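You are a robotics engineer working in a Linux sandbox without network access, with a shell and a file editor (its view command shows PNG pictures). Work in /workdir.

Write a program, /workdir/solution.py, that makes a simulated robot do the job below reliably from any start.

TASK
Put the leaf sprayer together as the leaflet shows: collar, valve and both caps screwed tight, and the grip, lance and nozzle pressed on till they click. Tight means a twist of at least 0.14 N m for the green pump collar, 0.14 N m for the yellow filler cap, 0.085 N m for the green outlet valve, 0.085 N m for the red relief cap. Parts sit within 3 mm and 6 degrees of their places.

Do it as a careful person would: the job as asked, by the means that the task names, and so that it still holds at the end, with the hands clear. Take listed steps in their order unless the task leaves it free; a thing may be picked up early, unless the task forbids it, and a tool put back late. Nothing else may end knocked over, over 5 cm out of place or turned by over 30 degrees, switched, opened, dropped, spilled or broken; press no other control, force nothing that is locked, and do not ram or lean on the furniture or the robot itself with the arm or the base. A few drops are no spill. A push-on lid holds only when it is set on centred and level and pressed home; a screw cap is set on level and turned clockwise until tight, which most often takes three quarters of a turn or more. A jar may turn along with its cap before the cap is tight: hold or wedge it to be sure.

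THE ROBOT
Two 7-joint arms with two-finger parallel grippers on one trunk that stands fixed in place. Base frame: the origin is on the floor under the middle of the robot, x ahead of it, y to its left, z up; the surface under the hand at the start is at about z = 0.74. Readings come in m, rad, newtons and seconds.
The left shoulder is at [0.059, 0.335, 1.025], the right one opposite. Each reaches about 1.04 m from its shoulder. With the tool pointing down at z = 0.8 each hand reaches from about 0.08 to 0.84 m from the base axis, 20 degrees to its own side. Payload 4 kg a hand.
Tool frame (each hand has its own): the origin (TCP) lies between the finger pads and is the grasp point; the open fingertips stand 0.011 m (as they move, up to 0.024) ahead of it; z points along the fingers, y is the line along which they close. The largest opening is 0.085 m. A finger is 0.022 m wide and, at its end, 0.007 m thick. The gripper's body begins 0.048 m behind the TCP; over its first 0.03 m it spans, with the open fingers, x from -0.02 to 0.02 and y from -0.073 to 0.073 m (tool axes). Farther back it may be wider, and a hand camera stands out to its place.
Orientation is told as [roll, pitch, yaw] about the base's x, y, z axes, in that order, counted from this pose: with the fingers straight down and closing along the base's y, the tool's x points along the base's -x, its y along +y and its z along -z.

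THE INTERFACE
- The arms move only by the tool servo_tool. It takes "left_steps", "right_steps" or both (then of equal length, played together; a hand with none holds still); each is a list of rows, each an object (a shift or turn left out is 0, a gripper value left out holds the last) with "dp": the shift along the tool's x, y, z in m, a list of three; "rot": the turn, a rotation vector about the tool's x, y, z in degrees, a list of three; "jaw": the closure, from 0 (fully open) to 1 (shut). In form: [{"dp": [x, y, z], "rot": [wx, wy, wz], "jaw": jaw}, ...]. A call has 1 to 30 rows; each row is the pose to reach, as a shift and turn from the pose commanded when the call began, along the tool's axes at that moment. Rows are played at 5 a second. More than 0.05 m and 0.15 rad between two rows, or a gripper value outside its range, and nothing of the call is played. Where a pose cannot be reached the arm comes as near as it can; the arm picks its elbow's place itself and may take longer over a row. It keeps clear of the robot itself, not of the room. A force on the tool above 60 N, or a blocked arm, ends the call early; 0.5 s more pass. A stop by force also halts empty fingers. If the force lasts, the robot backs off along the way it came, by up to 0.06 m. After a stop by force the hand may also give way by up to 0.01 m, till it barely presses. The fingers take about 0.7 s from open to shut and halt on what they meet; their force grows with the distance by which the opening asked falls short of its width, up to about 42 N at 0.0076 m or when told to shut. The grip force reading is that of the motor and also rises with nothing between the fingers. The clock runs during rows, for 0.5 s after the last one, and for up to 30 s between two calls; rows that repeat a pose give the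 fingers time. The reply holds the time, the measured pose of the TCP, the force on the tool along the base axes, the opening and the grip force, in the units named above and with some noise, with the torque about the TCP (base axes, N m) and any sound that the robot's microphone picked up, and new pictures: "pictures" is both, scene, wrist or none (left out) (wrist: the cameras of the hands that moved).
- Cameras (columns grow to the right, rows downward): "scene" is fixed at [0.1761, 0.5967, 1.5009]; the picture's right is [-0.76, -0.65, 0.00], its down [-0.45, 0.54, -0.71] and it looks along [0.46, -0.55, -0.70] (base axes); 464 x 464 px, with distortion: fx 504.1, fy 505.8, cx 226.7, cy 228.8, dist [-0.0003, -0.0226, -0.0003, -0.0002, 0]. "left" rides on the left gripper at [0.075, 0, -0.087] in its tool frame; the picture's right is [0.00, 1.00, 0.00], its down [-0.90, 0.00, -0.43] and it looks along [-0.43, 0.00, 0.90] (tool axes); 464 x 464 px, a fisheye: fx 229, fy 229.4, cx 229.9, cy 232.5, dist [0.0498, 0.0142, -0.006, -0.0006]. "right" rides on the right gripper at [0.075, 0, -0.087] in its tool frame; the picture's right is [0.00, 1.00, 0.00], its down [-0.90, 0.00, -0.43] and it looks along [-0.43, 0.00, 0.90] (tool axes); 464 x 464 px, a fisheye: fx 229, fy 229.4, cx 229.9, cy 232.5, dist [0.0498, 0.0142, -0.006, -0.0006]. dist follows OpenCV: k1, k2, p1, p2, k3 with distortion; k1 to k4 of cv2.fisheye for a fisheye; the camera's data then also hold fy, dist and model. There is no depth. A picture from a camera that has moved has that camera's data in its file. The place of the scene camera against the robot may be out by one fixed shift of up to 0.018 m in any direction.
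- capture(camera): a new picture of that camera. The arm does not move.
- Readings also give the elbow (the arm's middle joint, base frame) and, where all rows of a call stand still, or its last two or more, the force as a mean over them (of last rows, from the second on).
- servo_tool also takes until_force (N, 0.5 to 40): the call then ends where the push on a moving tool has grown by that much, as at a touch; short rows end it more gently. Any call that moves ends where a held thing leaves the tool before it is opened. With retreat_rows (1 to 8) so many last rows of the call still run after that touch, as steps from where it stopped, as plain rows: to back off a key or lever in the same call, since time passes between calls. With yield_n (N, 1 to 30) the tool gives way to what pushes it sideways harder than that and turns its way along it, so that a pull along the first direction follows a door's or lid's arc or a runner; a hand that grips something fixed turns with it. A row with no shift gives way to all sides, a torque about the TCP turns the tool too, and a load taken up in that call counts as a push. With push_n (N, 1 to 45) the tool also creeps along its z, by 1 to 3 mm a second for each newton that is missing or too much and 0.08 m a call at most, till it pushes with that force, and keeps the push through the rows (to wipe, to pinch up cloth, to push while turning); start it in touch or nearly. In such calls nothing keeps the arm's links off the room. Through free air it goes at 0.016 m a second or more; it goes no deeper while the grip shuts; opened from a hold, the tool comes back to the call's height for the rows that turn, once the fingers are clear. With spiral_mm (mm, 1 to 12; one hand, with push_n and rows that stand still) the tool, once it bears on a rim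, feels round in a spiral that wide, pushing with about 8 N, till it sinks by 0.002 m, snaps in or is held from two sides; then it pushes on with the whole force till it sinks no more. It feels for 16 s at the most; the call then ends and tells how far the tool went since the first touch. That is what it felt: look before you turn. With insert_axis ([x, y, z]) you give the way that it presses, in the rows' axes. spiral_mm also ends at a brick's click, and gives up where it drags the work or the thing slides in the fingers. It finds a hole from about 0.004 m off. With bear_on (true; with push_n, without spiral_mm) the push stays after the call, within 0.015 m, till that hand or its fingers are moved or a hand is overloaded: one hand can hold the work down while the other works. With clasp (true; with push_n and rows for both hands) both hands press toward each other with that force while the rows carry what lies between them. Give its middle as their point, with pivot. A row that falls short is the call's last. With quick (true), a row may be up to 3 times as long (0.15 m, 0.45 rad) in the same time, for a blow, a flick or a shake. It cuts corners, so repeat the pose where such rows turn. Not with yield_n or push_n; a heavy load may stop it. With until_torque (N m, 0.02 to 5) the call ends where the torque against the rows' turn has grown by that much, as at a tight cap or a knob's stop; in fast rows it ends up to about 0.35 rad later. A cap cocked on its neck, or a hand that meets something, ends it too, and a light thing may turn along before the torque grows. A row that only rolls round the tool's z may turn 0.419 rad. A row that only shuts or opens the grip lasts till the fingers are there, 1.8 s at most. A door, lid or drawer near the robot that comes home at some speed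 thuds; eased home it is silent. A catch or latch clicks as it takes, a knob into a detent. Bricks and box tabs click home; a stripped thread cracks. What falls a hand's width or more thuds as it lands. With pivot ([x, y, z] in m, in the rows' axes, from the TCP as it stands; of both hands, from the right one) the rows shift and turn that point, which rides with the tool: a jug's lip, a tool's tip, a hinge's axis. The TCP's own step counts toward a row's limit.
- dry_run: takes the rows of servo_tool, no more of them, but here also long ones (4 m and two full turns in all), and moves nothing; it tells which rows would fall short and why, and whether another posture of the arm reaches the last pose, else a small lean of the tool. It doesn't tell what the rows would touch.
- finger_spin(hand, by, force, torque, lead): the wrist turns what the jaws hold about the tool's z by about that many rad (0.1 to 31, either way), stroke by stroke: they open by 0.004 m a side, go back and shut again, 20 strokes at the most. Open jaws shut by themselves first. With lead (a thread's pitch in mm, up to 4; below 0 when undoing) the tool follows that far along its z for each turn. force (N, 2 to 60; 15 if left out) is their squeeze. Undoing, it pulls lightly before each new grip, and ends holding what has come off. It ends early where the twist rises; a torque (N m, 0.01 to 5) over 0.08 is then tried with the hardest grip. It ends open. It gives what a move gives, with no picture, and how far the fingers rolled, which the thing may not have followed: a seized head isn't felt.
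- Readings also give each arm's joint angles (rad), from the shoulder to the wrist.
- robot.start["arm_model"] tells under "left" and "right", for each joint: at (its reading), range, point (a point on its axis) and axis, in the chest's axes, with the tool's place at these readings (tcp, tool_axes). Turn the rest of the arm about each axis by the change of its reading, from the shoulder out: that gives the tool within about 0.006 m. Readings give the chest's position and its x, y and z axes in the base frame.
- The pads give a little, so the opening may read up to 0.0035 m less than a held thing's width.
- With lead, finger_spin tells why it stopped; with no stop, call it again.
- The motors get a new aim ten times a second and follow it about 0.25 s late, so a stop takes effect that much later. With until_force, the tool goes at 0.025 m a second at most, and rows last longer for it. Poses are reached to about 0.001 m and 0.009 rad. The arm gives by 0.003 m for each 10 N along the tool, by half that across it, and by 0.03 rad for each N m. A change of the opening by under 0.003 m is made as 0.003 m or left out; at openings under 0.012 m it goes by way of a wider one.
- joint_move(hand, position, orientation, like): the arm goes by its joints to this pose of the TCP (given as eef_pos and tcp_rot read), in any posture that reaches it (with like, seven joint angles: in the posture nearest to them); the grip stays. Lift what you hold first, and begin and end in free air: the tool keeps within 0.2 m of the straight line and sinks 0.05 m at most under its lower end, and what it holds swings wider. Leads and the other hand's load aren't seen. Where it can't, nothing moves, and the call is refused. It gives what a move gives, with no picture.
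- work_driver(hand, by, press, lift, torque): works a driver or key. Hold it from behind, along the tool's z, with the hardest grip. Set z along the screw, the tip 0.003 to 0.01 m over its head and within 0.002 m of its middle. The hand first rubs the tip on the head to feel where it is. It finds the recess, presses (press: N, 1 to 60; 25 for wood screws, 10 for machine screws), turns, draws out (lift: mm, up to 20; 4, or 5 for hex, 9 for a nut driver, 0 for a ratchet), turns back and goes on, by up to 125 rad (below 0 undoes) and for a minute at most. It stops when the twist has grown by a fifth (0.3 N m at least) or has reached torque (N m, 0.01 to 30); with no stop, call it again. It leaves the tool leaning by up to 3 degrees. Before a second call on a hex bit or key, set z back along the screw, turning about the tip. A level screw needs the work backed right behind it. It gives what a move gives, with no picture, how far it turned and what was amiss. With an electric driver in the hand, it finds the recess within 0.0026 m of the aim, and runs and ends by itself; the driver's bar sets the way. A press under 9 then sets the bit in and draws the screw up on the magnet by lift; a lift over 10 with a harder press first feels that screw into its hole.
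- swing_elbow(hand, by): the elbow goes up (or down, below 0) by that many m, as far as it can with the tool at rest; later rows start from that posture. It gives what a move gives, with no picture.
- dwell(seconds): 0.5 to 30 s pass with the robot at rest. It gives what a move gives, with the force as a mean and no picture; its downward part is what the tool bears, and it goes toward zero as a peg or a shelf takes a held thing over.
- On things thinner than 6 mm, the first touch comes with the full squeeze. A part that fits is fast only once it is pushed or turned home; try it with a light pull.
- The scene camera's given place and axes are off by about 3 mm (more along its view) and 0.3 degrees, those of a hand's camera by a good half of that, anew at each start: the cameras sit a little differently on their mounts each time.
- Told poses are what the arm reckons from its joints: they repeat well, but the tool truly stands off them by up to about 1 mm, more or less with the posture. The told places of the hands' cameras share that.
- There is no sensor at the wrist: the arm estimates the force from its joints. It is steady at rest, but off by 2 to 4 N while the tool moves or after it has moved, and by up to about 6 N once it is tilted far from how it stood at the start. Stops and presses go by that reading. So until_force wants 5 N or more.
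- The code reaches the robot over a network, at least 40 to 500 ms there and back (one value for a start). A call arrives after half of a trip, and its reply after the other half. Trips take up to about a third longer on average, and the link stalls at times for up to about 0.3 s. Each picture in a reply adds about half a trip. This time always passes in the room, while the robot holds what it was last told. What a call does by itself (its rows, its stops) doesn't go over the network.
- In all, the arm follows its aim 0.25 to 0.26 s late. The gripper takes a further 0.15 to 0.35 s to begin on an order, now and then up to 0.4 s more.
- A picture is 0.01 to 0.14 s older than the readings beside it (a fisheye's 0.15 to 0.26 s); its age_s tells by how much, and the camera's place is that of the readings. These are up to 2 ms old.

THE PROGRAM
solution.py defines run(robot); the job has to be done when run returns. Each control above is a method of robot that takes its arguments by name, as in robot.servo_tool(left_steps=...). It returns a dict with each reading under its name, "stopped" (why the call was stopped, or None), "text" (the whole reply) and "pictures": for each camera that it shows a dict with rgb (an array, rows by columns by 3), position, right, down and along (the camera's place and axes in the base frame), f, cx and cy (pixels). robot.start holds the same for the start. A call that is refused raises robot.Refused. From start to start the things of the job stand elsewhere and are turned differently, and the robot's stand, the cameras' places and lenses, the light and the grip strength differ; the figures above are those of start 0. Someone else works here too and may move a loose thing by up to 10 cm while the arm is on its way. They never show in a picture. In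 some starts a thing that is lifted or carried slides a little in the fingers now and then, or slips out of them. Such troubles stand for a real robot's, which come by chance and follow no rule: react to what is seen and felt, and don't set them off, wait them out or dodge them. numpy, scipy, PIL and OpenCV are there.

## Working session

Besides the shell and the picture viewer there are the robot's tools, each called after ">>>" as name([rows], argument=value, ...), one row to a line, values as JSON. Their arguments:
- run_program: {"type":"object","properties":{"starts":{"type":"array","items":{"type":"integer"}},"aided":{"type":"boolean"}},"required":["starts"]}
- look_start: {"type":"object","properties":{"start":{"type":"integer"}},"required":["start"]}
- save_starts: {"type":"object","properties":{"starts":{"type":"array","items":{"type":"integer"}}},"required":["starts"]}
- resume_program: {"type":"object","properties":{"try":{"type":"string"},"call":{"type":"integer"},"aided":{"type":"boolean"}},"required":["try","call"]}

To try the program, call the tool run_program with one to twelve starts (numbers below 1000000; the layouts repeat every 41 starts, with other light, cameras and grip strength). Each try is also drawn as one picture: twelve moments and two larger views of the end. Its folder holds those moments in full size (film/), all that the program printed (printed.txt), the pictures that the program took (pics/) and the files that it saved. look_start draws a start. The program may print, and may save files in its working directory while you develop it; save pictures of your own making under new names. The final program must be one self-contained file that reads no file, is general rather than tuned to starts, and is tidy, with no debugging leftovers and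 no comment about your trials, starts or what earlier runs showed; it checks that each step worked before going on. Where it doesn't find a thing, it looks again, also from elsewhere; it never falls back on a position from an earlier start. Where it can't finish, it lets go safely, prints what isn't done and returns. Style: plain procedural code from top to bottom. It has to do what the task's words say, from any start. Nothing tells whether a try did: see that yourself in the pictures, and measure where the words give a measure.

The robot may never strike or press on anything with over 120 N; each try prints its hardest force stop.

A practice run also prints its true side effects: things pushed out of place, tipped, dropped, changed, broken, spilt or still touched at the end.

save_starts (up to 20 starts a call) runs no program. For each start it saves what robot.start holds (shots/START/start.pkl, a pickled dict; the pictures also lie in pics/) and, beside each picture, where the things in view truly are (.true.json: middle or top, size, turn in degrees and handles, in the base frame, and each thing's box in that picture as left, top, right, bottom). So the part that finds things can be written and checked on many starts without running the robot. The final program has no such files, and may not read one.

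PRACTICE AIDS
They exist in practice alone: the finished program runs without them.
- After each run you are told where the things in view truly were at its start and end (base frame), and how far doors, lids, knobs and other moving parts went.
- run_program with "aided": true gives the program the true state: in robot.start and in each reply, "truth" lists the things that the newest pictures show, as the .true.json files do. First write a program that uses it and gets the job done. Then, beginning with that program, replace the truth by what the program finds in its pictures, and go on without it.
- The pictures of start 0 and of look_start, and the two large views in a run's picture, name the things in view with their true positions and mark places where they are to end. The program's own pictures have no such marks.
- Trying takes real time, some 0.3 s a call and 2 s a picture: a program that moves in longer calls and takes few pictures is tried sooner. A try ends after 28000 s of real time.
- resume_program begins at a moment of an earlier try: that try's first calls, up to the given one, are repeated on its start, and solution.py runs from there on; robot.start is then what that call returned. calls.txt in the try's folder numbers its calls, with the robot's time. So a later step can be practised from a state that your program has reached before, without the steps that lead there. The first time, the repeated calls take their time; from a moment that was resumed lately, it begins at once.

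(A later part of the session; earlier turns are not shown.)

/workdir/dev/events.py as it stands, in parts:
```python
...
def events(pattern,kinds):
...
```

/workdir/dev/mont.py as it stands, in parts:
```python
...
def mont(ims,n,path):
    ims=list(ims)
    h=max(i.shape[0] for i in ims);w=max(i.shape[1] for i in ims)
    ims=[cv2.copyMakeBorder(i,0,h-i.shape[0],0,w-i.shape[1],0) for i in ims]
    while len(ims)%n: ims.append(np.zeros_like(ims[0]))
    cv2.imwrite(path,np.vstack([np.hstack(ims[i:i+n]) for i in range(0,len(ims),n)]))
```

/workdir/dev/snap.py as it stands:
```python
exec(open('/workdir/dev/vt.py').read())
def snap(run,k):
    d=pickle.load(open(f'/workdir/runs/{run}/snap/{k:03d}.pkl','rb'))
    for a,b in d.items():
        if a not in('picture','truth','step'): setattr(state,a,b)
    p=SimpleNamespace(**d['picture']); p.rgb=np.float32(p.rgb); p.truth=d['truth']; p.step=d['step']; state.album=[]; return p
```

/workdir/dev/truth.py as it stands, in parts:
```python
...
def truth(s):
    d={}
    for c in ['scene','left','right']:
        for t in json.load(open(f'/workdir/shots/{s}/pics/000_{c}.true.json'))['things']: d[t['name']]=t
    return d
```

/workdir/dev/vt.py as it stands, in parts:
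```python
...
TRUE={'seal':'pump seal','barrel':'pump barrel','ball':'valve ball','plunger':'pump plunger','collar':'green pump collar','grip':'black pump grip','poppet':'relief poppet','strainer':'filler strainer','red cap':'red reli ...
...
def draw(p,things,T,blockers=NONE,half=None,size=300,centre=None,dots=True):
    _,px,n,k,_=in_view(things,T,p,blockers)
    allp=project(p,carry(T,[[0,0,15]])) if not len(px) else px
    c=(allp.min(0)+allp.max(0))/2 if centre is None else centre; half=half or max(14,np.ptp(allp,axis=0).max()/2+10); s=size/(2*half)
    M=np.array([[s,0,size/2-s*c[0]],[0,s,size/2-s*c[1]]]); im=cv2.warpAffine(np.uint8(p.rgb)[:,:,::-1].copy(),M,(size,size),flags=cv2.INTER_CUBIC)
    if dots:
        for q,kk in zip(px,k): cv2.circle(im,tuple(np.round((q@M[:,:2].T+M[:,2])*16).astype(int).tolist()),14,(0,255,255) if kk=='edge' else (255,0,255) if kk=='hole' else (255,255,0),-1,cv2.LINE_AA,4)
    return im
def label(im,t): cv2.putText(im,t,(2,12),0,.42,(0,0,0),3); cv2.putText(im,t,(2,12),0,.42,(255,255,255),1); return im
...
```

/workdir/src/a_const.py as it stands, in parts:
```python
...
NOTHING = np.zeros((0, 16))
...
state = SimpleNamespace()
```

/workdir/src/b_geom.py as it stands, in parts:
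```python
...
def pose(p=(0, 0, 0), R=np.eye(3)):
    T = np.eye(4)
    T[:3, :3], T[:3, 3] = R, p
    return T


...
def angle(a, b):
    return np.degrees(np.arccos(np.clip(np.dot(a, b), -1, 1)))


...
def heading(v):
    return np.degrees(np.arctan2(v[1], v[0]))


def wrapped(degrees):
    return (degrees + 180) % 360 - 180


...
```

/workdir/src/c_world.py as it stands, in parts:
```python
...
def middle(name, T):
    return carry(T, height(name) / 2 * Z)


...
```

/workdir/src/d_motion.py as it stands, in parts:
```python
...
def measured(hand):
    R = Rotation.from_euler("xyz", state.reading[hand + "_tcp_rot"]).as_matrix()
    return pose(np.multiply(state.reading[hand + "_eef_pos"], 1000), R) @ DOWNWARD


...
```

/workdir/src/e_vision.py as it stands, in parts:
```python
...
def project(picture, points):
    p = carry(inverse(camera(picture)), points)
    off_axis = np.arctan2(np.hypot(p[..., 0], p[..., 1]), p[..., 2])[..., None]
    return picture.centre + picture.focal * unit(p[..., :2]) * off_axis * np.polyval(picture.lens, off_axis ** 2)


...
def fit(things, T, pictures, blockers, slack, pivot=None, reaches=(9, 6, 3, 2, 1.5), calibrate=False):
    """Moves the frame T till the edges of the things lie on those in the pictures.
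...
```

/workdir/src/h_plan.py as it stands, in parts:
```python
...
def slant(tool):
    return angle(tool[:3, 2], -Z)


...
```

```bash
cd /workdir && cat > /tmp/q.py <<'EOF'
exec(open('/workdir/dev/events.py').read())
ims=[]; E=[]
for pat in ('019_*','02[01]_*'):
  for p in events(pat,['look_in_hand']):
    if p.step!='nozzle': continue
    h=p.hand; n,H=state.held[h]; T=measured(h)@H; t=p.truth.get(TRUE[n]); th={n:np.eye(4)}
    if not t or T[2,2]<.9 or T[2,3]<900: continue
    e=lambda U: wrapped(heading(U[:3,0])-t['yaw']+90)
    A=fit(th,T,[p],NOTHING,[.5,.5,.7,.5,.5,5],T@pose(17*Z),(5,3,2,1.5)); B=fit(th,T,[p],NOTHING,[.7,.7,1,2,2,5],T@pose(17*Z),(5,3,2,1.5))
    E.append((e(T),e(A),e(B))); print(p.run,'lean %.0f'%slant(measured(h)),'%.1f %.1f %.1f'%E[-1],'tilt %.1f/%d'%(angle(B[:3,2],Z),t['tilt']),end=' | ')
    if abs(e(T))>2.2 or t['tilt']>2: ims.append(label(draw(p,th,T,NOTHING,size=250,half=80,centre=project(p,middle(n,T))),p.run))
print(np.sqrt(np.square(E).mean(0)).round(2).tolist()); mont(ims,4,'/tmp/m.png')
EOF
python /tmp/q.py
```

```text
start0 lean 8 -1.3 0.2 -0.1 tilt 0.7/1 | start10 lean 56 2.2 -1.4 -1.5 tilt 0.8/0 | start12 lean 8 0.2 2.8 2.6 tilt 0.3/0 | start18 lean 80 -1.0 -0.8 -1.0 tilt 1.7/0 | start19 lean 8 -0.9 -1.4 -2.1 tilt 1.9/0 | start22 lean 68 1.0 -1.0 -1.2 tilt 0.8/3 | start29 lean 34 -1.8 -1.7 -1.8 tilt 0.8/0 | start33 lean 80 0.3 0.0 -0.6 tilt 1.8/0 | start6 lean 68 0.0 -1.5 -1.2 tilt 0.8/0 | start7 lean 68 -0.2 -0.2 -0.2 tilt 0.4/1 | start13 lean 45 -2.5 -2.1 -0.7 tilt 3.2/0 | start17 lean 90 -0.3 0.5 -0.2 tilt 2.0/1 | start2 lean 80 2.4 2.4 2.4 tilt 0.8/1 | start20 lean 45 1.1 -1.2 0.2 tilt 3.7/2 | start26 lean 56 0.1 0.2 0.1 tilt 0.9/1 | start3 lean 45 -0.5 -1.0 -0.1 tilt 4.8/1 | start3 lean 39 0.6 0.8 1.0 tilt 0.4/6 | start3 lean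 39 0.2 0.5 0.4 tilt 0.0/5 | start32 lean 45 -2.0 -2.0 -1.6 tilt 2.2/1 | start34 lean 90 2.7 3.0 2.9 tilt 1.5/1 | start34 lean 92 2.7 2.6 2.9 tilt 0.5/2 | start36 lean 90 0.7 1.1 1.5 tilt 1.0/1 | start5 lean 90 -0.7 -0.6 -1.3 tilt 1.9/0 | start8 lean 90 2.1 1.9 2.1 tilt 1.0/3 | start8 lean 88 1.9 2.0 2.0 tilt 0.3/1 | start11 lean 8 -0.3 -0.6 -1.0 tilt 1.0/0 | start14 lean 90 -4.4 -4.4 -4.4 tilt 0.5/0 | start16 lean 80 -1.0 -1.0 -1.0 tilt 0.6/4 | start16 lean 85 -1.0 -1.1 -1.1 tilt 0.2/1 | start23 lean 90 -0.5 -0.4 -0.9 tilt 1.2/1 | start23 lean 90 -0.5 -0.3 -0.9 tilt 1.1/0 | start24 lean 8 -0.4 1.9 1.0 tilt 0.8/0 | start25 lean 90 -0.4 -0.1 -0.5 tilt 2.7/1 | start27 lean 90 -1.1 -1.1 -1.7 tilt 2.8/1 | start27 lean 90 -0.5 -1.6 -1.7 tilt 2.1/0 | start4 lean 90 -0.4 -0.4 -0.4 tilt 0.8/1 | [1.47, 1.59, 1.59]
```

View /tmp/m.png

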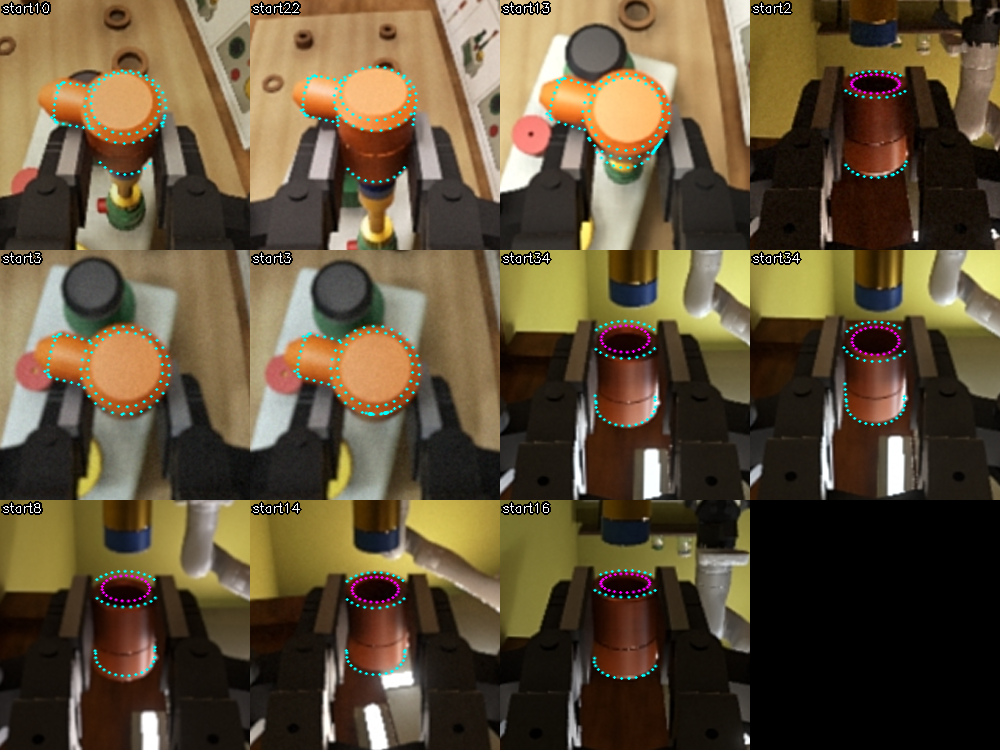

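```bash
cd /workdir && wc -l src/*.py dev/*.py && ls runs | tail -5 && cat src/a_const.py
```

```text
   103 src/a_const.py
   211 src/b_geom.py
    91 src/c_world.py
   281 src/d_motion.py
   223 src/e_vision.py
   222 src/f_find.py
   164 src/g_look.py
   255 src/h_plan.py
   391 src/i_steps.py
    39 dev/cam.py
    32 dev/col.py
    38 dev/collect.py
    14 dev/drop.py
     5 dev/ds.py
    23 dev/e0.py
    21 dev/e1.py
    14 dev/e_all.py
    15 dev/e_close.py
    15 dev/e_round.py
    14 dev/e_survey.py
     4 dev/ed.py
    27 dev/events.py
    23 dev/exp.py
    19 dev/fake.py
    15 dev/final.py
    13 dev/idx.py
    24 dev/lib0.py
    48 dev/lib1.py
    97 dev/log.py
    53 dev/mc.py
    20 dev/mc_push.py
     7 dev/mont.py
    29 dev/pics.py
    37 dev/ports.py
    31 dev/prof.py
    75 dev/sim.py
     6 dev/snap.py
     5 dev/step.py
    19 dev/t1.py
    18 dev/t10.py
    24 dev/t11.py
    21 dev/t12.py
     8 dev/t13.py
    14 dev/t14.py
     7 dev/t15.py
     9 dev/t16.py
    12 dev/t17.py
    14 dev/t2.py
    16 dev/t3.py
    12 dev/t4.py
    13 dev/t5.py
    17 dev/t6.py
    33 dev/t7.py
    14 dev/t8.py
     9 dev/t9.py
     6 dev/truth.py
     7 dev/up.py
    37 dev/vt.py
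    33 dev/x1.py
    37 dev/x2.py
  3084 total
021_start24
021_start25
021_start27
021_start28
021_start4
"""Puts the leaf sprayer together as its leaflet shows.

Lengths are in mm and angles in degrees; only joint angles are in rad. A pose is a 4 x 4 matrix.
A part's own frame has its origin in the middle of its lower end and its z along its axis.
"""
import functools
import itertools
from types import SimpleNamespace

import cv2
import numpy as np
from scipy import ndimage
from scipy.spatial.transform import Rotation

X, Y, Z = np.eye(3)
DOWNWARD = np.diag([-1.0, 1.0, -1.0, 1.0])
HANDS = ("left", "right")
NOTHING = np.zeros((0, 16))

SHOULDER = np.array([60.0, 330.0, 1025.0])
UPPER_ARM, FOREARM, WRIST_TO_TCP, REACH = 420.8, 314.3, 309.5, 718
JOINT_LIMITS = np.array([2.0, 2.1, 2.9, 2.45, 2.3, 1.95, 2.85])
JOINT_STIFFNESS = 1.16e6  # N mm per rad
FULL_OPENING = 85.2
CAMERA = np.array([75.0, 0.0, -87.0])

TABLE_TOP, BOARD_TOP, TANK_HEIGHT = 740.0, 748.6, 95.0
HOVER, PUSH = 16, 50  # how high above its neck a part is looked at; how far one is pushed out of a tight spot
THREAD_LEAD, FREE_TURN = 3, 700  # mm a turn; the degrees that a cap goes before it begins to bind
TANK_WEIGHT, TANK_HOLD = 3, 0.018  # N; the twist in N m that friction holds the tank against, for each N on it

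# The stands that the board has for some of the parts, from its middle: x, y, radius, height.
STANDS = {"barrel": (60, 180, 21, 20), "plunger": (60, 260, 19, 10), "grip": (-60, 330, 14, 14), "poppet": (-100, 250, 15, 5),
          "dip tube": (100, -350, 13, 30), "lance": (70, 340, 13, 20), "filter": (-100, -280, 13, 10)}

# The tank's necks: x, y, and their turned sections as for the parts.
PUMP, FILLER, RELIEF, OUTLET = (0, 58), (0, -60), (-36, 0), (36, 0)
NECKS = {PUMP: [(95, 115, 21.5), (115, 122, 16.75)], FILLER: [(95, 113, 25)],
         RELIEF: [(95, 112, 9.5)], OUTLET: [(95, 112, 9.5)]}
BORES = {PUMP: (120.9, 14.3), FILLER: (111.9, 20.4), RELIEF: (109.6, 6.1), OUTLET: (109.6, 6.1)}

# The parts in the leaflet's order.
#   sections: turned sections (from z, to z, radius[, radius at the upper end]); colours: one for each section
#   holes: rims (z, radius) in the end faces
#   width, bands: the opening at which the fingers hold it, and the stretches of its axis where they may
#   neck, mouth, rest: where it goes, the height at which it meets its partner, the height at which it comes to rest
#   drop: how far it may fall when it is let go; home: its height once it is screwed or pressed on
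#   twist: the least twist in N m, for those that are screwed on
PARTS = {
    "seal": dict(sections=[(0, 8, 21.5)], colours=["coral"], holes=[(0, 17.5), (8, 17.5)],
                 width=8, bands=[(0, 8)], neck=PUMP, mouth=122, rest=115.2, drop=7.5),
    "barrel": dict(sections=[(0, 88, 13.75), (88, 96, 21)], colours=["black"] * 2, holes=[(96, 11.8)],
                   width=42, bands=[(88, 96)], neck=PUMP, mouth=123, rest=35.4, drop=6),
    "ball": dict(sections=[(0, 18.8, 9.4)], colours=["blue"], holes=[],
                 width=19, bands=[(5.4, 13.4)], neck=PUMP, mouth=131.4, rest=39, drop=91),
    "plunger": dict(sections=[(0, 11, 10.5), (11, 107, 4), (107, 109, 4, 2.5)], colours=["coral", None, None], holes=[],
                    width=8, bands=[(75, 107)], neck=PUMP, mouth=131.4, rest=57.9, drop=7),
    "collar": dict(sections=[(0, 33, 26.7)], colours=["green"], holes=[(0, 22), (33, 4.7)],
                   width=54, bands=[(0, 33)], neck=PUMP, mouth=167, rest=110.9, drop=1, home=104.9, twist=0.14),
    "grip": dict(sections=[(0, 14, 9.5), (14, 24, 20), (24, 29, 20, 15)], colours=["black"] * 3, holes=[],
                 width=40, bands=[(14, 24)], neck=PUMP, mouth=167, rest=156, drop=0, home=154.9),
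    "poppet": dict(sections=[(0, 18, 5.5), (18, 28, 9.5)], colours=["brass"] * 2, holes=[],
                   width=19, bands=[(18, 28)], neck=RELIEF, mouth=112, rest=93.4, drop=4),
    "strainer": dict(sections=[(0, 3, 18, 20), (3, 42, 20), (42, 52, 25)], colours=["white"] * 3, holes=[(52, 17.5)],
                     width=50, bands=[(42, 52)], neck=FILLER, mouth=113, rest=70.4, drop=5),
    "red cap": dict(sections=[(0, 28, 14.75)], colours=["red"], holes=[(0, 10.25), (28, 2)],
                    width=30, bands=[(0, 28)], neck=RELIEF, mouth=122, rest=106.4, drop=1, home=100.4, twist=0.085),
    "yellow cap": dict(sections=[(0, 27, 29.5)], colours=["yellow"], holes=[(0, 25.25)],
                       width=59, bands=[(0, 27)], neck=FILLER, mouth=123, rest=107, drop=1, home=100.9, twist=0.14),
    "dip tube": dict(sections=[(0, 80, 4.5), (80, 96, 5.6), (96, 106, 9.5)], colours=["white"] * 3, holes=[(106, 2.5)],
                     width=19, bands=[(96, 106)], neck=OUTLET, mouth=112, rest=15.4, drop=4),
    "valve": dict(sections=[(0, 20, 15), (20, 24, 15, 12.6), (24, 45, 12.6), (45, 59, 10.6)], colours=["green"] * 4,
                  holes=[(0, 10.7), (59, 5.2)],
                  width=21, bands=[(45, 59)], neck=OUTLET, mouth=122, rest=105.9, drop=1, home=99.9, twist=0.085),
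    "lance": dict(sections=[(0, 12, 4.75), (12, 29, 9), (29, 75, 4.5), (75, 89, 8)], colours=["brass"] * 4, holes=[(89, 5)],
                  width=16, bands=[(75, 89)], neck=OUTLET, mouth=159, rest=147.9, drop=0, home=146.9),
    "filter": dict(sections=[(0, 11, 4.3), (11, 19, 7.9)], colours=[None, "blue"], holes=[(19, 2)],
                   width=16, bands=[(11, 19)], neck=OUTLET, mouth=236, rest=224.9, drop=1),
    "nozzle": dict(sections=[(0, 32, 12), (32, 34, 12, 10)], colours=["orange"] * 2, holes=[(0, 8.5)],
                   width=24, bands=[(0, 32), (0, 17)], neck=OUTLET, mouth=244, rest=230.6, drop=0, home=225),
}

# The nozzle's spout points along its x: the height of the spout's axis, and its sections.
SPOUT_HEIGHT, SPOUT = 26, [(10, 21, 6.5), (21, 26, 6.5, 3)]

# The valve's button: how far it stands out from the axis, from z, to z.
BUTTON = 20, 32, 44

# Colours by hue, saturation and value against the tank's white: a shade has the colour where all terms are above 0.
COLOURS = {
    "red": lambda h, s, v: [(h + 14) / 5, (13 - h) / 4, (s - 0.33) / 0.1, (v - 0.1) / 0.1],
    "coral": lambda h, s, v: [(h - 4) / 4, (21 - h) / 4, (s + 0.3 * v - 0.74) / 0.1, (v - 0.12) / 0.1],
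    "orange": lambda h, s, v: [(h - 11) / 4, (31 - h) / 4, (s + 0.45 * v - h / 100 - 0.73) / 0.1, (v - 0.15) / 0.1],
    "brass": lambda h, s, v: [(h + 35 * s - 56) / 4, (h - 15 - 15 * np.minimum(v, 1)) / 4, (72 - h) / 5,
                              (s - 0.13) / 0.1, (v - 0.1) / 0.1],
    "yellow": lambda h, s, v: [(h + 20 * s - 48) / 4, (58 - h) / 5, (s + 0.3 * v - 0.73) / 0.1, (v - 0.15) / 0.1],
    "green": lambda h, s, v: [(h - 65) / 15, (170 - h) / 15, (s - 0.15) / 0.1, (v - 0.04) / 0.05],
    "blue": lambda h, s, v: [(h - 200) / 10, (262 - h) / 10, (s - 0.18) / 0.1, (v - 0.12) / 0.1],
    "black": lambda h, s, v: [(np.maximum(0.55 - 0.58 * s, 0.22) - v) / 0.1],
    "white": lambda h, s, v: [(0.52 - s - 0.33 * np.minimum(v, 1)) / 0.1, (v - 0.33) / 0.1],
}

state = SimpleNamespace()
```

```bash
cd /workdir && cat src/h_plan.py
```

```text
# ---------------------------------------------------------------- choosing grasps

def band_grasps(name, z0, z1, width, lean, depth):
    """The shallowest grasps at this lean that touch half, three quarters and all of a band, with their prices."""
    full, across = min(z1 - z0 - 1, 16), depth * np.sin(np.radians(lean))
    axis, wanted = np.arange(z0 + 0.25, z1, 0.5)[:, None] * Z, [max(share * full, 4.5) for share in (0.5, 0.75, 1)]
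    solids = part_hull(name)[:-len(SPOUT) if name == "nozzle" else None]
    levels = np.arange(z0 - 8, z1 + 8) if abs(lean) > 90 or z1 < height(name) / 1.9 else np.arange(z1 + 8, z0 - 8, -1)
    for level in levels:
        G = pose((-across, 17.55 * (name == "seal"), level)) @ turn(Y, lean) @ DOWNWARD @ pose(-tip(width) * Z)
        x, _, z = carry(inverse(G), axis).T
        contact = 0.5 * ((abs(x) < 10) & (z < tip(width) - 0.5) & (z > tip(width) - 36)).sum()
        if wanted and contact >= wanted[0]:
            wanted = [length for length in wanted if length > contact]
            if all(clearance(solids, carry(G, hand_shape(width + 1)[1]) + by * Z, 1) > -0.1 for by in (-1, 1)):
                price = 5 * max(1 - contact / full, 0) + abs(lean) / 16 + (depth == 1)
                yield SimpleNamespace(price=price, lean=lean, pose=G, width=width)


@functools.lru_cache(None)
def grasps(name):
    """The ways to hold a part, cheapest first: the tool's lean from the part's axis, its pose in the part's frame, its opening.

    The seal is pinched by its wall, all else across its axis.
    """
    found = []
    for lean in [0] + [sign * a for a in (4, 8, 16, 24, 34, 45, 56, 68, 80, 90, 120, 135, 150) for sign in (1, -1)]:
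        for depth in (1, 4, 7, 11) if abs(lean) > 30 else (4,):
            for band in PARTS[name]["bands"]:
                found += band_grasps(name, *band, PARTS[name]["width"], lean, depth)
    return sorted([g for g in found if name != "seal" or abs(g.lean) < 30], key=lambda g: g.price)


@functools.lru_cache(None)
def odd_grasps(name):
    """Ways to hold a part that serve only to get it out of a tight spot: by any of its sections, or end to end."""
    found, length = [], round(height(name))
    if name in ("seal", "ball"):
        return found
    for z0, z1, radius in (s for s in PARTS[name]["sections"] if len(s) == 3):
        for z in np.arange(z0, z1 - 7, 20):
            for lean in (0, 24, -24, 56, -56, 90, -90, 120, -120):
                found += list(band_grasps(name, z, min(z + 20, z1), round(2 * radius), lean, 3))[-1:]
    if length < 65:
        G = pose(length / 2 * Z) @ turn(X, 90) @ DOWNWARD @ pose((4 - tip(length)) * Z)
        found.append(SimpleNamespace(price=7, lean=90, pose=G, width=length))
    return sorted(found, key=lambda g: g.price)


def backed(T, by):
    return T @ pose(-by * Z)


def slant(tool):
    return angle(tool[:3, 2], -Z)


def crowding(T, width, extra, solids, own=NOTHING, bold=False):
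    """A price for how near the hand comes to things as it opens by extra at T and backs away; None if it touches."""
    shut, wide = (hand_shape(width + by, 0 if bold else 4)[1] for by in (1, extra))
    floor, things = solids[:2], solids[2:]
    room = 8
    for U, points in ((T, shut), (T, wide), (backed(T, 18), wide), (backed(T, 40), wide)):
        seen = carry(U, points)
        if clearance(floor, seen, 2) < 0.7 or clearance(own, seen, 2) < (-0.2 if points is shut else 1.5):
            return None
        room = min(room, clearance(things, seen, 8))
        if room < (0 if bold else 1.2):
            return None
    return (8 - room) / (2 if bold else 5)


def spins(T, G):
    """The grasp G turned round the axis of a part at T: turns and tool poses, without those from below."""
    lying = abs(T[2, 2]) < 0.8
    for spin in heading(-T[2, :3]) * lying + np.arange(0, 360, 15):
        tool = T @ turn(Z, spin) @ G
        if tool[2, 2] < 0.1:
            yield spin, tool


def placings(hand, G, width, targets):
    """The tool poses within reach that bring a part, held in the grasp G, to one of the targets."""
    found = [SimpleNamespace(target=t, spin=spin, tool=tool, width=width, q=posture(hand, tool), checked=False)
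             for t in targets for spin, tool in ([(0, t.pose @ G)] if t.fixed else spins(t.pose, G))]
    return [place for place in found if place.q is not None]


def room_to_place(hand, place, solids):
    """The price of the crowding where a part is set down; None if the hand cannot do it."""
    tool, rise = place.tool, place.target.rise
    if reachable(hand, [tool, backed(tool, 45), shifted(tool, rise * Z)]) is None:
        return None
    for up in np.arange(10, rise, 15):
        if clearance(solids, carry(shifted(tool, up * Z), hand_shape(place.width)[1]), 3) < 2:
            return None
    return crowding(tool, place.width, 7, solids)


def best_placing(hand, places, q, solids, limit=np.inf):
    """The price and the placing that is cheapest from the posture q; no placing if none is under the limit."""
    best = None
    for price, place in sorted(((effort(hand, p.q, q) + p.target.price, p) for p in places), key=lambda p: p[0]):
        if price >= limit:
            break
        if not place.checked:
            place.checked, place.crowding = True, room_to_place(hand, place, solids)
        if place.crowding is not None and price + place.crowding < limit:
            limit, best = price + place.crowding, place
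    return limit, best


def plan_move(name, choices, targets, bold):
    """The best hand, grasp and opening with which to take a loose part to one of the targets, or None.

    A target has the part's lowest pose, the height from which it is lowered there, a price, and whether its turn is fixed.
    A bold plan does without the room that is otherwise kept in reserve.
    """
    P, solids, best, limit = state.loose[name], obstacles(name), None, np.inf
    own, sided = placed(P, part_hull(name)), name == "nozzle"
    for grasp in choices:
        tools = [(spin, tool) for spin, tool in spins(P, grasp.pose) if slant(tool) < 66] if grasp.price + 0.5 < limit else []
        for hand in HANDS:
            base = grasp.price + 0.8 * (state.at_work == other(hand))
            picks = [(spin, tool, posture(hand, tool, beyond=0.8 * bold)) for spin, tool in tools]
            picks = [(base + effort(hand, q) + slant(tool) / 25, spin, tool, q) for spin, tool, q in picks if q is not None]
            places, taken = None, 0
            for price, spin, tool, q in sorted(picks, key=lambda p: p[0]):
                if taken == (8 if sided else 2) or price >= limit:
                    break
                if reachable(hand, [tool, backed(tool, 45), shifted(tool, 35 * Z)], 0.8 * bold) is None:
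                    continue
                G = turn(Z, spin) @ grasp.pose
                if sided or places is None:
                    places = placings(hand, G, grasp.width, targets)
                for extra in (16, 9) if places else ():
                    tight = crowding(tool, grasp.width, extra, solids, own, bold)
                    if tight is not None:
                        taken, price = taken + 1, price + tight + (extra < 16)
                        rest, place = best_placing(hand, places, q, solids, limit - price)
                        if place:
                            limit = price + rest
                            best = SimpleNamespace(hand=hand, grasp=G, width=grasp.width, extra=extra, targets=targets)
                        break
    return best


def plan_place(hand, targets):
    """The best placing for what the hand holds, or None."""
    name, H = state.held[hand]
    return best_placing(hand, placings(hand, inverse(H), state.width, targets), joints(hand), obstacles(name))[1]


def neck_targets(name):
    part = PARTS[name]
    low = (part["rest"] if "twist" in part else part.get("home", part["rest"])) + part["drop"]
    return [SimpleNamespace(pose=state.tank @ on_neck(name, low), rise=part["mouth"] + HOVER - low, price=0,
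                            fixed=name == "nozzle", final=True)]


def free_places(count):
    """Clear spots on the table or the board, in front of the tank where both arms reach."""
    things = obstacles()[2:]
    places = [np.array([x, y, floor_under((x, y, 0))]) for x in range(400, 620, 20) for y in range(-300, 301, 25)]
    places = [p for p in places if len(set(floors_near(p, 50))) == 1 and p[2] <= BOARD_TOP]
    merits = np.minimum(distances(things, np.array(places) + 10 * Z).min(0), 110) - [np.hypot(p[0] - 480, p[1]) / 8 for p in places]
    chosen = []
    for k in np.argsort(-merits):
        if len(chosen) < count and all(np.linalg.norm(places[k] - p) > 90 for p in chosen):
            chosen.append(places[k])
    return chosen


def stopovers(name, lying):
    """Targets at which a part can be set down, to be taken up again in a better grasp."""
    radius = max(s[2] for s in PARTS[name]["sections"])
    if lying:
        poses = [(at_rest(name, (90, radius + up), place, yaw), up / 3)
                 for place in free_places(2) for yaw in (130, 180, 230) for up in (1, 9)]
    else:
        poses = [(pose(place + Z), 0) for place in free_places(3)]
    return [SimpleNamespace(pose=T, rise=2 * HOVER, price=price, fixed=False, final=False) for T, price in poses]


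def plan_fetch(name):
    """A plan that takes a loose part to its neck, or else to a stopover; None if there is none."""
    upright, lying = stopovers(name, False), stopovers(name, True)
    tries = [(grasps, targets, bold) for bold in (False, True) for targets in (neck_targets(name), upright, lying)]
    for choices, targets, bold in tries + [(odd_grasps, lying + upright, True)]:
        plan = plan_move(name, choices(name), targets, bold)
        if plan:
            return plan
    return None


def pushing_tools(hand, point, way, own):
    """Poses of the shut hand, upright ones first, with its fingertips just behind a part and as low as the point."""
    points = hand_shape(0, 1)[1]
    for lean, swing_by, yaw in itertools.product((0, 22, 44), (0, 50, -50), range(0, 360, 45)):
        T = turn(turn(Z, swing_by)[:3, :3] @ np.cross(outward(hand, point), Z), lean) @ turn(Z, heading(way) + yaw) @ DOWNWARD
        T = pose(point) @ T @ pose(-tip(0) * Z)
        T = shifted(T, (point[2] - carry(T, points)[:, 2].min()) * Z)
        if (lean or not swing_by) and posture(hand, shifted(T, -20 * way), beyond=0.8) is not None:
            starts = (shifted(T, -back * way) for back in range(12, 90, 3))
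            yield from itertools.islice((U for U in starts if clearance(own, carry(U, points), 2) > 1.5), 1)


def plan_push(name):
    """The hand, and its first and last pose, to push a part to where it lies freer and nearer; None if there is no way."""
    P, solids, points = state.loose[name], obstacles(name), hand_shape(0, 1)[1]
    body, own, centre = carry(P, part_skin(name)), placed(P, part_hull(name)), middle(name, P)
    room = min(clearance(solids, body + 2 * Z), 1.5) - 1
    ways = [turn(Z, a)[:3, 0] for a in range(0, 360, 15)]
    ways = [way for way in ways if all(clearance(solids, body + 2 * Z + far * way) > room for far in (8, 20, 35, PUSH))]
    merits = [clearance(solids[2:], body + PUSH * way, 60) - np.hypot(*(centre + PUSH * way - 500 * X)[:2]) / 3 for way in ways]
    for way in (ways[k] for k in np.argsort(merits)[::-1]):
        for share, up, hand in itertools.product((0.5, 0.15, 0.85), (2.5, 11), HANDS):
            point = np.r_[carry(P, share * height(name) * Z)[:2], body[:, 2].min() + up]
            for start in pushing_tools(hand, point, way, own) if point[2] < body[:, 2].max() - 4 else ():
                end = shifted(start, (PUSH + 3) * way)
                tools = [backed(start, 45), backed(start, 20), start, *line(start, end, 12), backed(end, 45)]
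                if (reachable(hand, tools, 0.8) is not None and clearance(own, carry(backed(start, 20), points), 2) > 1
                        and all(clearance(solids, carry(T, points), 2) > 1.2 for T in tools)):
                    return SimpleNamespace(hand=hand, start=start, end=end)
    return None


def plan_stroke(name):
    """The best hand and grasp to turn a cap, the turn at which to begin, and how far the hand can go clockwise."""
    P, solids, best = state.tank @ on_neck(name, PARTS[name]["home"]), obstacles(name), None
    for grasp in grasps(name):
        base = grasp.price + abs(grasp.lean) / 16
        if abs(grasp.lean) > 30 or best and base + 1 >= best.price:
            continue
        tools = [P @ turn(Z, yaw) @ grasp.pose for yaw in range(0, 360, 10)]
        postures = {hand: [reachable(hand, [tool, backed(tool, 40)]) for tool in tools] for hand in HANDS}
        clear = [any(postures[hand][k] is not None for hand in HANDS)
                 and all(clearance(solids, carry(tool, hand_shape(grasp.width + extra)[1]), 4) > 3 for extra in (0, 9))
                 for k, tool in enumerate(tools)]
        for hand in HANDS:
            run = []
            for k in range(72, -1, -1):
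                q = postures[hand][k % 36]
                usable = q is not None and abs(q[5]) > 0.4 and clear[k % 36] and k > 0
                if run and not (usable and abs(q - run[-1][1]).max() < 0.4):
                    span = 10 * (run[0][0] - run[-1][0])
                    price = base + 300 / (span + 1) + 0.8 * (state.at_work == other(hand))
                    if span >= 30 and (not best or price < best.price):
                        best = SimpleNamespace(price=price, hand=hand, grasp=grasp.pose, yaw=10 * run[0][0], span=span)
                    run = []
                if usable:
                    run.append((k, q))
    return best
```

```bash
cd /workdir && cat src/i_steps.py
```

```text
# ---------------------------------------------------------------- handling the parts

def holds(hand, width):
    """Whether the fingers stand as far apart as a part of this width makes them."""
    return -4.2 < opening(hand) - width < 1.8


def let_go(hand, extra=8):
    """Opens the fingers a little and backs away."""
    state.held.pop(hand, None)
    set_jaws(hand, opening(hand) + extra)
    glide(hand, backed(state.aim[hand], 45), step=20)


def miss(name, words):
    """Notes that a part could not be taken where it seemed to lie, so that it is looked for again. Gives the trouble."""
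    state.lost[name] = middle(name, state.loose.pop(name))
    state.misses[name].append(state.lost[name])
    return Trouble(words % name)


def take(name, plan):
    """Measures a loose part from nearby, grips it and lifts it."""
    hand, before = plan.hand, state.loose[name]
    travel(hand, backed(before @ plan.grasp, 45), plan.width + plan.extra)
    if not look_closely(name, photograph(hand)):
        raise miss(name, "the %s is not where it was")
    tool = state.loose[name] @ plan.grasp
    far, bent = gap(before @ plan.grasp, tool)
    if far > 8 or bent > 10 or crowding(tool, plan.width, plan.extra, obstacles(name), bold=True) is None:
        raise Trouble("the %s lies otherwise than it seemed" % name)
    if feel(hand, backed(tool, 36), tool) > 2.5:
        glide(hand, backed(tool, 45))
        raise miss(name, "the fingers met something on their way to the %s")
    set_jaws(hand, 0)
    if not holds(hand, plan.width):
        let_go(hand, max(plan.width + plan.extra - opening(hand), 8))
        raise miss(name, "the fingers missed the %s")
    state.held[hand], state.width, state.misses[name] = (name, inverse(plan.grasp)), plan.width, []
    del state.loose[name]
    glide(hand, shifted(state.aim[hand], 35 * Z), step=15)


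def check_hold(hand, margin):
    """Looks how the part sits in the fingers. Gives the picture."""
    picture, name = photograph(hand), state.held[hand][0]
    if not holds(hand, state.width):
        raise Trouble("the %s has slipped" % name)
    look_in_hand(hand, picture, margin)
    return picture


def tool_for(hand, T):
    """The tool's pose that brings the held part to T; a round part may keep its turn about its axis."""
    name, H = state.held[hand]
    return spun_like(name, T, state.aim[hand] @ H) @ inverse(H)


def bring(hand, targets, margin=0.16):
    """Carries the held part to above the best of the targets. Gives the part's pose at that, and a picture."""
    name = state.held[hand][0]
    for _ in range(3):
        place = plan_place(hand, targets)
        if place is None:
            raise Trouble("the %s cannot be set down in this grasp" % name)
        before = state.held[hand][1]
        travel(hand, shifted(place.tool, place.target.rise * Z))
        picture = check_hold(hand, margin)
        far, bent = gap(inverse(before), inverse(state.held[hand][1]))
        if far < 2.5 and bent < 4:
            break
    return place.target.pose @ turn(Z, place.spin), picture


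def set_down(hand, targets):
    """Puts the held part down at one of the targets and looks how it has come to rest."""
    name = state.held[hand][0]
    target = bring(hand, targets)[0]
    feel(hand, tool_for(hand, shifted(target, -Z)), step=2.5)
    state.loose[name] = measured(hand) @ state.held[hand][1]
    let_go(hand)
    state.album = []
    if not look_closely(name, photograph(hand)):
        search_round(name, middle(name, state.loose[name]))


def lay_down(hand, lying):
    """Lowers what a hand holds onto a clear spot till it touches."""
    name = state.held[hand][0]
    place = plan_place(hand, stopovers(name, lying))
    if place is None:
        raise Trouble("the %s cannot be set down in this grasp" % name)
    travel(hand, shifted(place.tool, place.target.rise * Z))
    feel(hand, shifted(place.tool, -Z))


def put_away(hand):
    """Frees a hand after a mishap: what is still between its fingers is set down first."""
    for lying in (False, True, False, True):
        if opening(hand) < 2 or attempt(lay_down, hand, lying):
            break
    name, H = state.held[hand]
    state.lost[name] = middle(name, measured(hand) @ H)
    let_go(hand)


def push_clear(name):
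    """Pushes a part out of a tight spot with the shut fingers."""
    push = plan_push(name)
    if push is None:
        raise miss(name, "no hand can take the %s")
    travel(push.hand, backed(push.start, 45), 0)
    if feel(push.hand, push.start) < 2.5:
        feel(push.hand, push.end)
    glide(push.hand, backed(measured(push.hand), 45))
    state.lost[name] = middle(name, state.loose.pop(name)) + (push.end - push.start)[:3, 3] / 2


def locate(name):
    """Whether it is known where a loose part lies; it is searched for if need be."""
    return name in state.loose or search_round(name, state.lost.get(name, carry(state.board, -150 * X)))


def fetch(name):
    """Takes a part in a grasp that suits its place, setting it down on the way where that is needed. Gives the hand."""
    for _ in range(4):
        if not locate(name):
            raise Trouble("the %s is not to be seen" % name)
        plan = plan_fetch(name)
        if not plan:
            push_clear(name)
            continue
        take(name, plan)
        if plan.targets[0].final:
            return plan.hand
        set_down(plan.hand, plan.targets)
    raise Trouble("no grasp suits the %s" % name)


# ---------------------------------------------------------------- setting the parts on

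def held_height(hand):
    """The height above the tank's bottom of the held part's lower end."""
    return (inverse(state.tank) @ measured(hand) @ state.held[hand][1])[2, 3]


def way_in(name):
    """The poses through which a part goes onto its neck, in the tank's frame. The collar first meets the leaning rod."""
    part = PARTS[name]
    low = part["rest"] + (part["drop"] if name == "ball" else -6)
    if name != "collar":
        return [on_neck(name, z) for z in (part["mouth"] + 3, max(part["mouth"] - 5, low), low)]
    rod = carry(state.mounted["plunger"], height("plunger") * Z)
    aside = (rod - on_neck(name, 0)[:3, 3]) * [1, 1, 0]
    return [shifted(on_neck(name, z), share * aside)
            for z, share in ((part["mouth"] + 3, 1), (rod[2] - 24, 1), (rod[2] - 32, 1), (rod[2] - 33, 0), (low, 0))]


def lower(hand, way, offset):
    """Lowers the held part along what is left of the way till it meets something: slowly where it enters."""
    poses, before = [], state.aim[hand]
    for T in way:
        if T[2, 3] < held_height(hand):
            tool = shifted(tool_for(hand, state.tank @ T), offset)
            poses, before = poses + line(before, tool, 2 if poses and gap(before, tool)[0] < 16 else 4.5), tool
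    play(hand, poses, until_force=7)
    return held_height(hand)


def feel_for_hole(hand):
    """Bears lightly on a rim and goes round in a widening spiral. Gives the shift at which the part sank, or None."""
    touch, along = measured(hand), np.sqrt(np.arange(28) / 27)[:, None]
    spiral = 3.2 * along * (np.cos(15 * along) * X + np.sin(15 * along) * Y)
    for shifts in np.split(spiral, 7):
        play(hand, [pushing(hand, shifted(touch, by), 6) for by in shifts])
        if measured(hand)[2, 3] < touch[2, 3] - 2.5:
            return shifts[-2]
    play(hand, [touch])
    return None


def insert(hand, name):
    """Sets the held part on its neck, and feels by how deep it goes whether it is in."""
    part, state.clicked = PARTS[name], False
    lowest, highest = part["rest"] - 4.5, part["rest"] + max(part["drop"], 1) + 2
    for margin in (0.16, 0.08, 0.04):
        if not track_tank(bring(hand, neck_targets(name), margin)[1]):
            relocate_tank([hand])
            bring(hand, neck_targets(name))
        offset = 0 * X
        for rim in range(3):
            depth = lower(hand, way_in(name), offset)
            if state.clicked or lowest < depth < highest:
                return
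            shift = feel_for_hole(hand) if depth > lowest and rim < 2 else None
            if shift is None:
                break
            offset = offset + shift
        glide(hand, shifted(state.aim[hand], max(part["mouth"] + 8 - held_height(hand), 5) * Z))
    if name == "plunger" and depth < lowest:
        take_back("ball")
    raise Trouble("the %s does not come to its seat" % name)


def ease_off(hand):
    """Takes the push off a tool that bears on something."""
    way = line(state.aim[hand], measured(hand), 6)
    play(hand, way + way[-1:])


def press(hand):
    """Pushes straight down from where the tool stands, harder and harder till a click is heard."""
    for newtons in (16, 26, 36):
        if not state.clicked:
            way = line(state.aim[hand], pushing(hand, measured(hand), newtons), 3)
            play(hand, way + way[-1:] * 2)
    ease_off(hand)
    return state.clicked


def take_back(name):
    """Notes that a part is not on its neck after all."""
    state.lost[name] = middle(name, state.tank @ state.mounted.pop(name))


def sits(name, picture):
    """Looks whether a part sits on its neck: in the picture, and then from the side where that leaves a doubt."""
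    pictures = [picture if track_tank(picture) else relocate_tank()]
    top = carry(state.tank @ state.mounted[name], (height(name) - 8) * Z)
    for look in range(3):
        if look:
            pictures += view(top, 55, unlike=pictures, slope=45)
        if name == "ball" or name != "plunger" and look_at_seat(name, pictures):
            return True
    return name == "plunger" and look_at_rod(pictures[-2:])


def check_seat(name, picture):
    """A part that was felt to go in, but is not seen on its neck and is found lying about, counts as loose again."""
    if sits(name, picture):
        return
    seat = state.mounted[name]
    take_back(name)
    if search_round(name, state.lost[name]):
        raise Trouble("the %s does not sit right" % name)
    state.mounted[name] = seat


# ---------------------------------------------------------------- screwing

def wind(hand, tool, axis, degrees, newtons):
    """Bears down on the gripped cap and turns it clockwise. Gives the tool's new pose."""
    goal = pushing(hand, tool, newtons)
    if gap(goal, state.aim[hand])[0] > 2:
        play(hand, line(state.aim[hand], goal, 5) + [goal])
    way = [shifted(swung(tool, axis, -by), -by / 360 * THREAD_LEAD * Z)
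           for by in np.linspace(0, degrees, int(np.ceil(degrees / 8)) + 1)[1:]]
    if not play(hand, [pushing(hand, T, newtons) for T in way + way[-1:]]):
        raise Trouble("the hand was stopped as it turned")
    return way[-1]


def tank_follows(hand, axis, degrees):
    """By how many degrees the tank has turned along with a cap."""
    before = state.tank
    if not track_tank(photograph(hand), [swung(before, axis, -by) for by in np.arange(min(degrees, 8), degrees + 1, 8)]):
        raise Trouble("the tank is not where it was")
    return wrapped(heading(before[:3, 0]) - heading(state.tank[:3, 0]))


def stroke(name, plan, tool):
    """Grips the cap and turns it as far as the hand goes. True if it is tight then.

    The hand bears down meanwhile, so that friction holds the tank against twice the twist that is asked for.
    The cap is tight where the tank, so held, begins to turn along; that is watched for in small steps.
    """
    part, hand, axis, left = PARTS[name], plan.hand, (tool @ inverse(plan.grasp))[:3, 3], plan.span
    set_jaws(hand, 0)
    try:
        if not holds(hand, part["width"]):
            raise Trouble("the fingers missed the %s" % name)
        while left >= 4:
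            degrees = min(left, np.clip(FREE_TURN - state.turned[name], 4, 110))
            tool = wind(hand, tool, axis, degrees, 2 * part["twist"] / TANK_HOLD - TANK_WEIGHT)
            followed = tank_follows(hand, axis, degrees)
            state.turned[name] += degrees - followed
            state.mounted[name][2, 3] = max(part["rest"] - state.turned[name] / 360 * THREAD_LEAD, part["home"])
            if followed > 0.55 * degrees and left < plan.span:
                return True
            left -= degrees
        return False
    finally:
        ease_off(hand)
        set_jaws(hand, part["width"] + 9)
        settle(hand)


def screw(name):
    """Turns a cap clockwise, stroke by stroke, till it is tight."""
    plan = plan_stroke(name)
    if plan is None:
        raise Trouble("no hand can turn the %s" % name)
    hand = plan.hand

    def first_pose():
        return state.tank @ on_neck(name, state.mounted[name][2, 3]) @ turn(Z, plan.yaw) @ plan.grasp

    travel(hand, backed(first_pose(), 40), PARTS[name]["width"] + 9)
    for count in range(1000 // plan.span + 1):
        expected = first_pose()
        if not track_tank(photograph(hand)) or gap(expected, first_pose())[0] > (3.5 if count else 8):
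            raise Trouble("the tank is not where it was")
        tool = first_pose()
        if feel(hand, *[backed(tool, 32)][count:], tool) > 2.5:
            raise Trouble("the fingers met something on their way to the %s" % name)
        if stroke(name, plan, tool):
            state.tight.add(name)
            glide(hand, backed(state.aim[hand], 40))
            return
        end = state.aim[hand]
        axis, back = (end @ inverse(plan.grasp))[:3, 3], (heading(tool[:3, 1]) - heading(end[:3, 1])) % 360
        way = [swung(end, axis, by) for by in np.linspace(0, back, int(back / 8.2) + 2)[1:]]
        play(hand, way + way[-1:])
        settle(hand)
    raise Trouble("the %s does not get tight" % name)


# ---------------------------------------------------------------- the job

def is_pressed(name):
    return "home" in PARTS[name] and "twist" not in PARTS[name]


def mount(name):
    """One step of the leaflet. A ball that is nowhere to be seen may be in the barrel: the plunger will feel that."""
    part = PARTS[name]
    if name == "ball" and not locate(name):
        state.mounted[name] = on_neck(name, part["rest"])
    if name not in state.mounted:
        hand = fetch(name)
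        insert(hand, name)
        if is_pressed(name) and not press(hand):
            raise Trouble("the %s does not click" % name)
        state.mounted[name], state.turned[name] = on_neck(name, part["home" if is_pressed(name) else "rest"]), 0
        if name == "collar":
            state.mounted["plunger"] = on_neck("plunger", PARTS["plunger"]["rest"])
        let_go(hand)
        if not is_pressed(name):
            check_seat(name, photograph(hand))
    if "twist" in part:
        screw(name)


def recover(name):
    """After a step has gone wrong: frees the hands, and looks at the tank and at the loose part that lies under this one."""
    for hand in list(state.held):
        put_away(hand)
    picture = relocate_tank()
    below = [n for n in state.mounted if PARTS[n]["neck"] == PARTS[name]["neck"]]
    if below and "home" not in PARTS[below[-1]]:
        check_seat(below[-1], picture)


def begin(robot):
    state.robot, state.reading, state.clicked, state.at_work = robot, robot.start, False, None
    state.aim, state.mount = {hand: measured(hand) for hand in HANDS}, {hand: np.eye(4) for hand in HANDS}
    state.held, state.loose, state.lost, state.mounted, state.turned, state.white = {}, {}, {}, {}, {}, {}
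    state.tank, state.board, state.album, state.tight = None, None, [], set()
    state.shunned, state.misses = {hand: [] for hand in HANDS}, {name: [] for name in PARTS}


def to_do():
    return [name for name, part in PARTS.items() if name not in (state.tight if "twist" in part else state.mounted)]


def run(robot):
    begin(robot)
    if attempt(survey) or attempt(survey):
        tries = dict.fromkeys(PARTS, 0)
        while to_do() and tries[to_do()[0]] < 9:
            name = to_do()[0]
            tries[name] += 1
            if attempt(mount, name):
                state.shunned = {hand: [] for hand in HANDS}
            else:
                attempt(recover, name)
    for hand in HANDS:
        attempt(park, hand)
    print("Not done: " + ", ".join(to_do()) if to_do() else "The sprayer is put together.")
```

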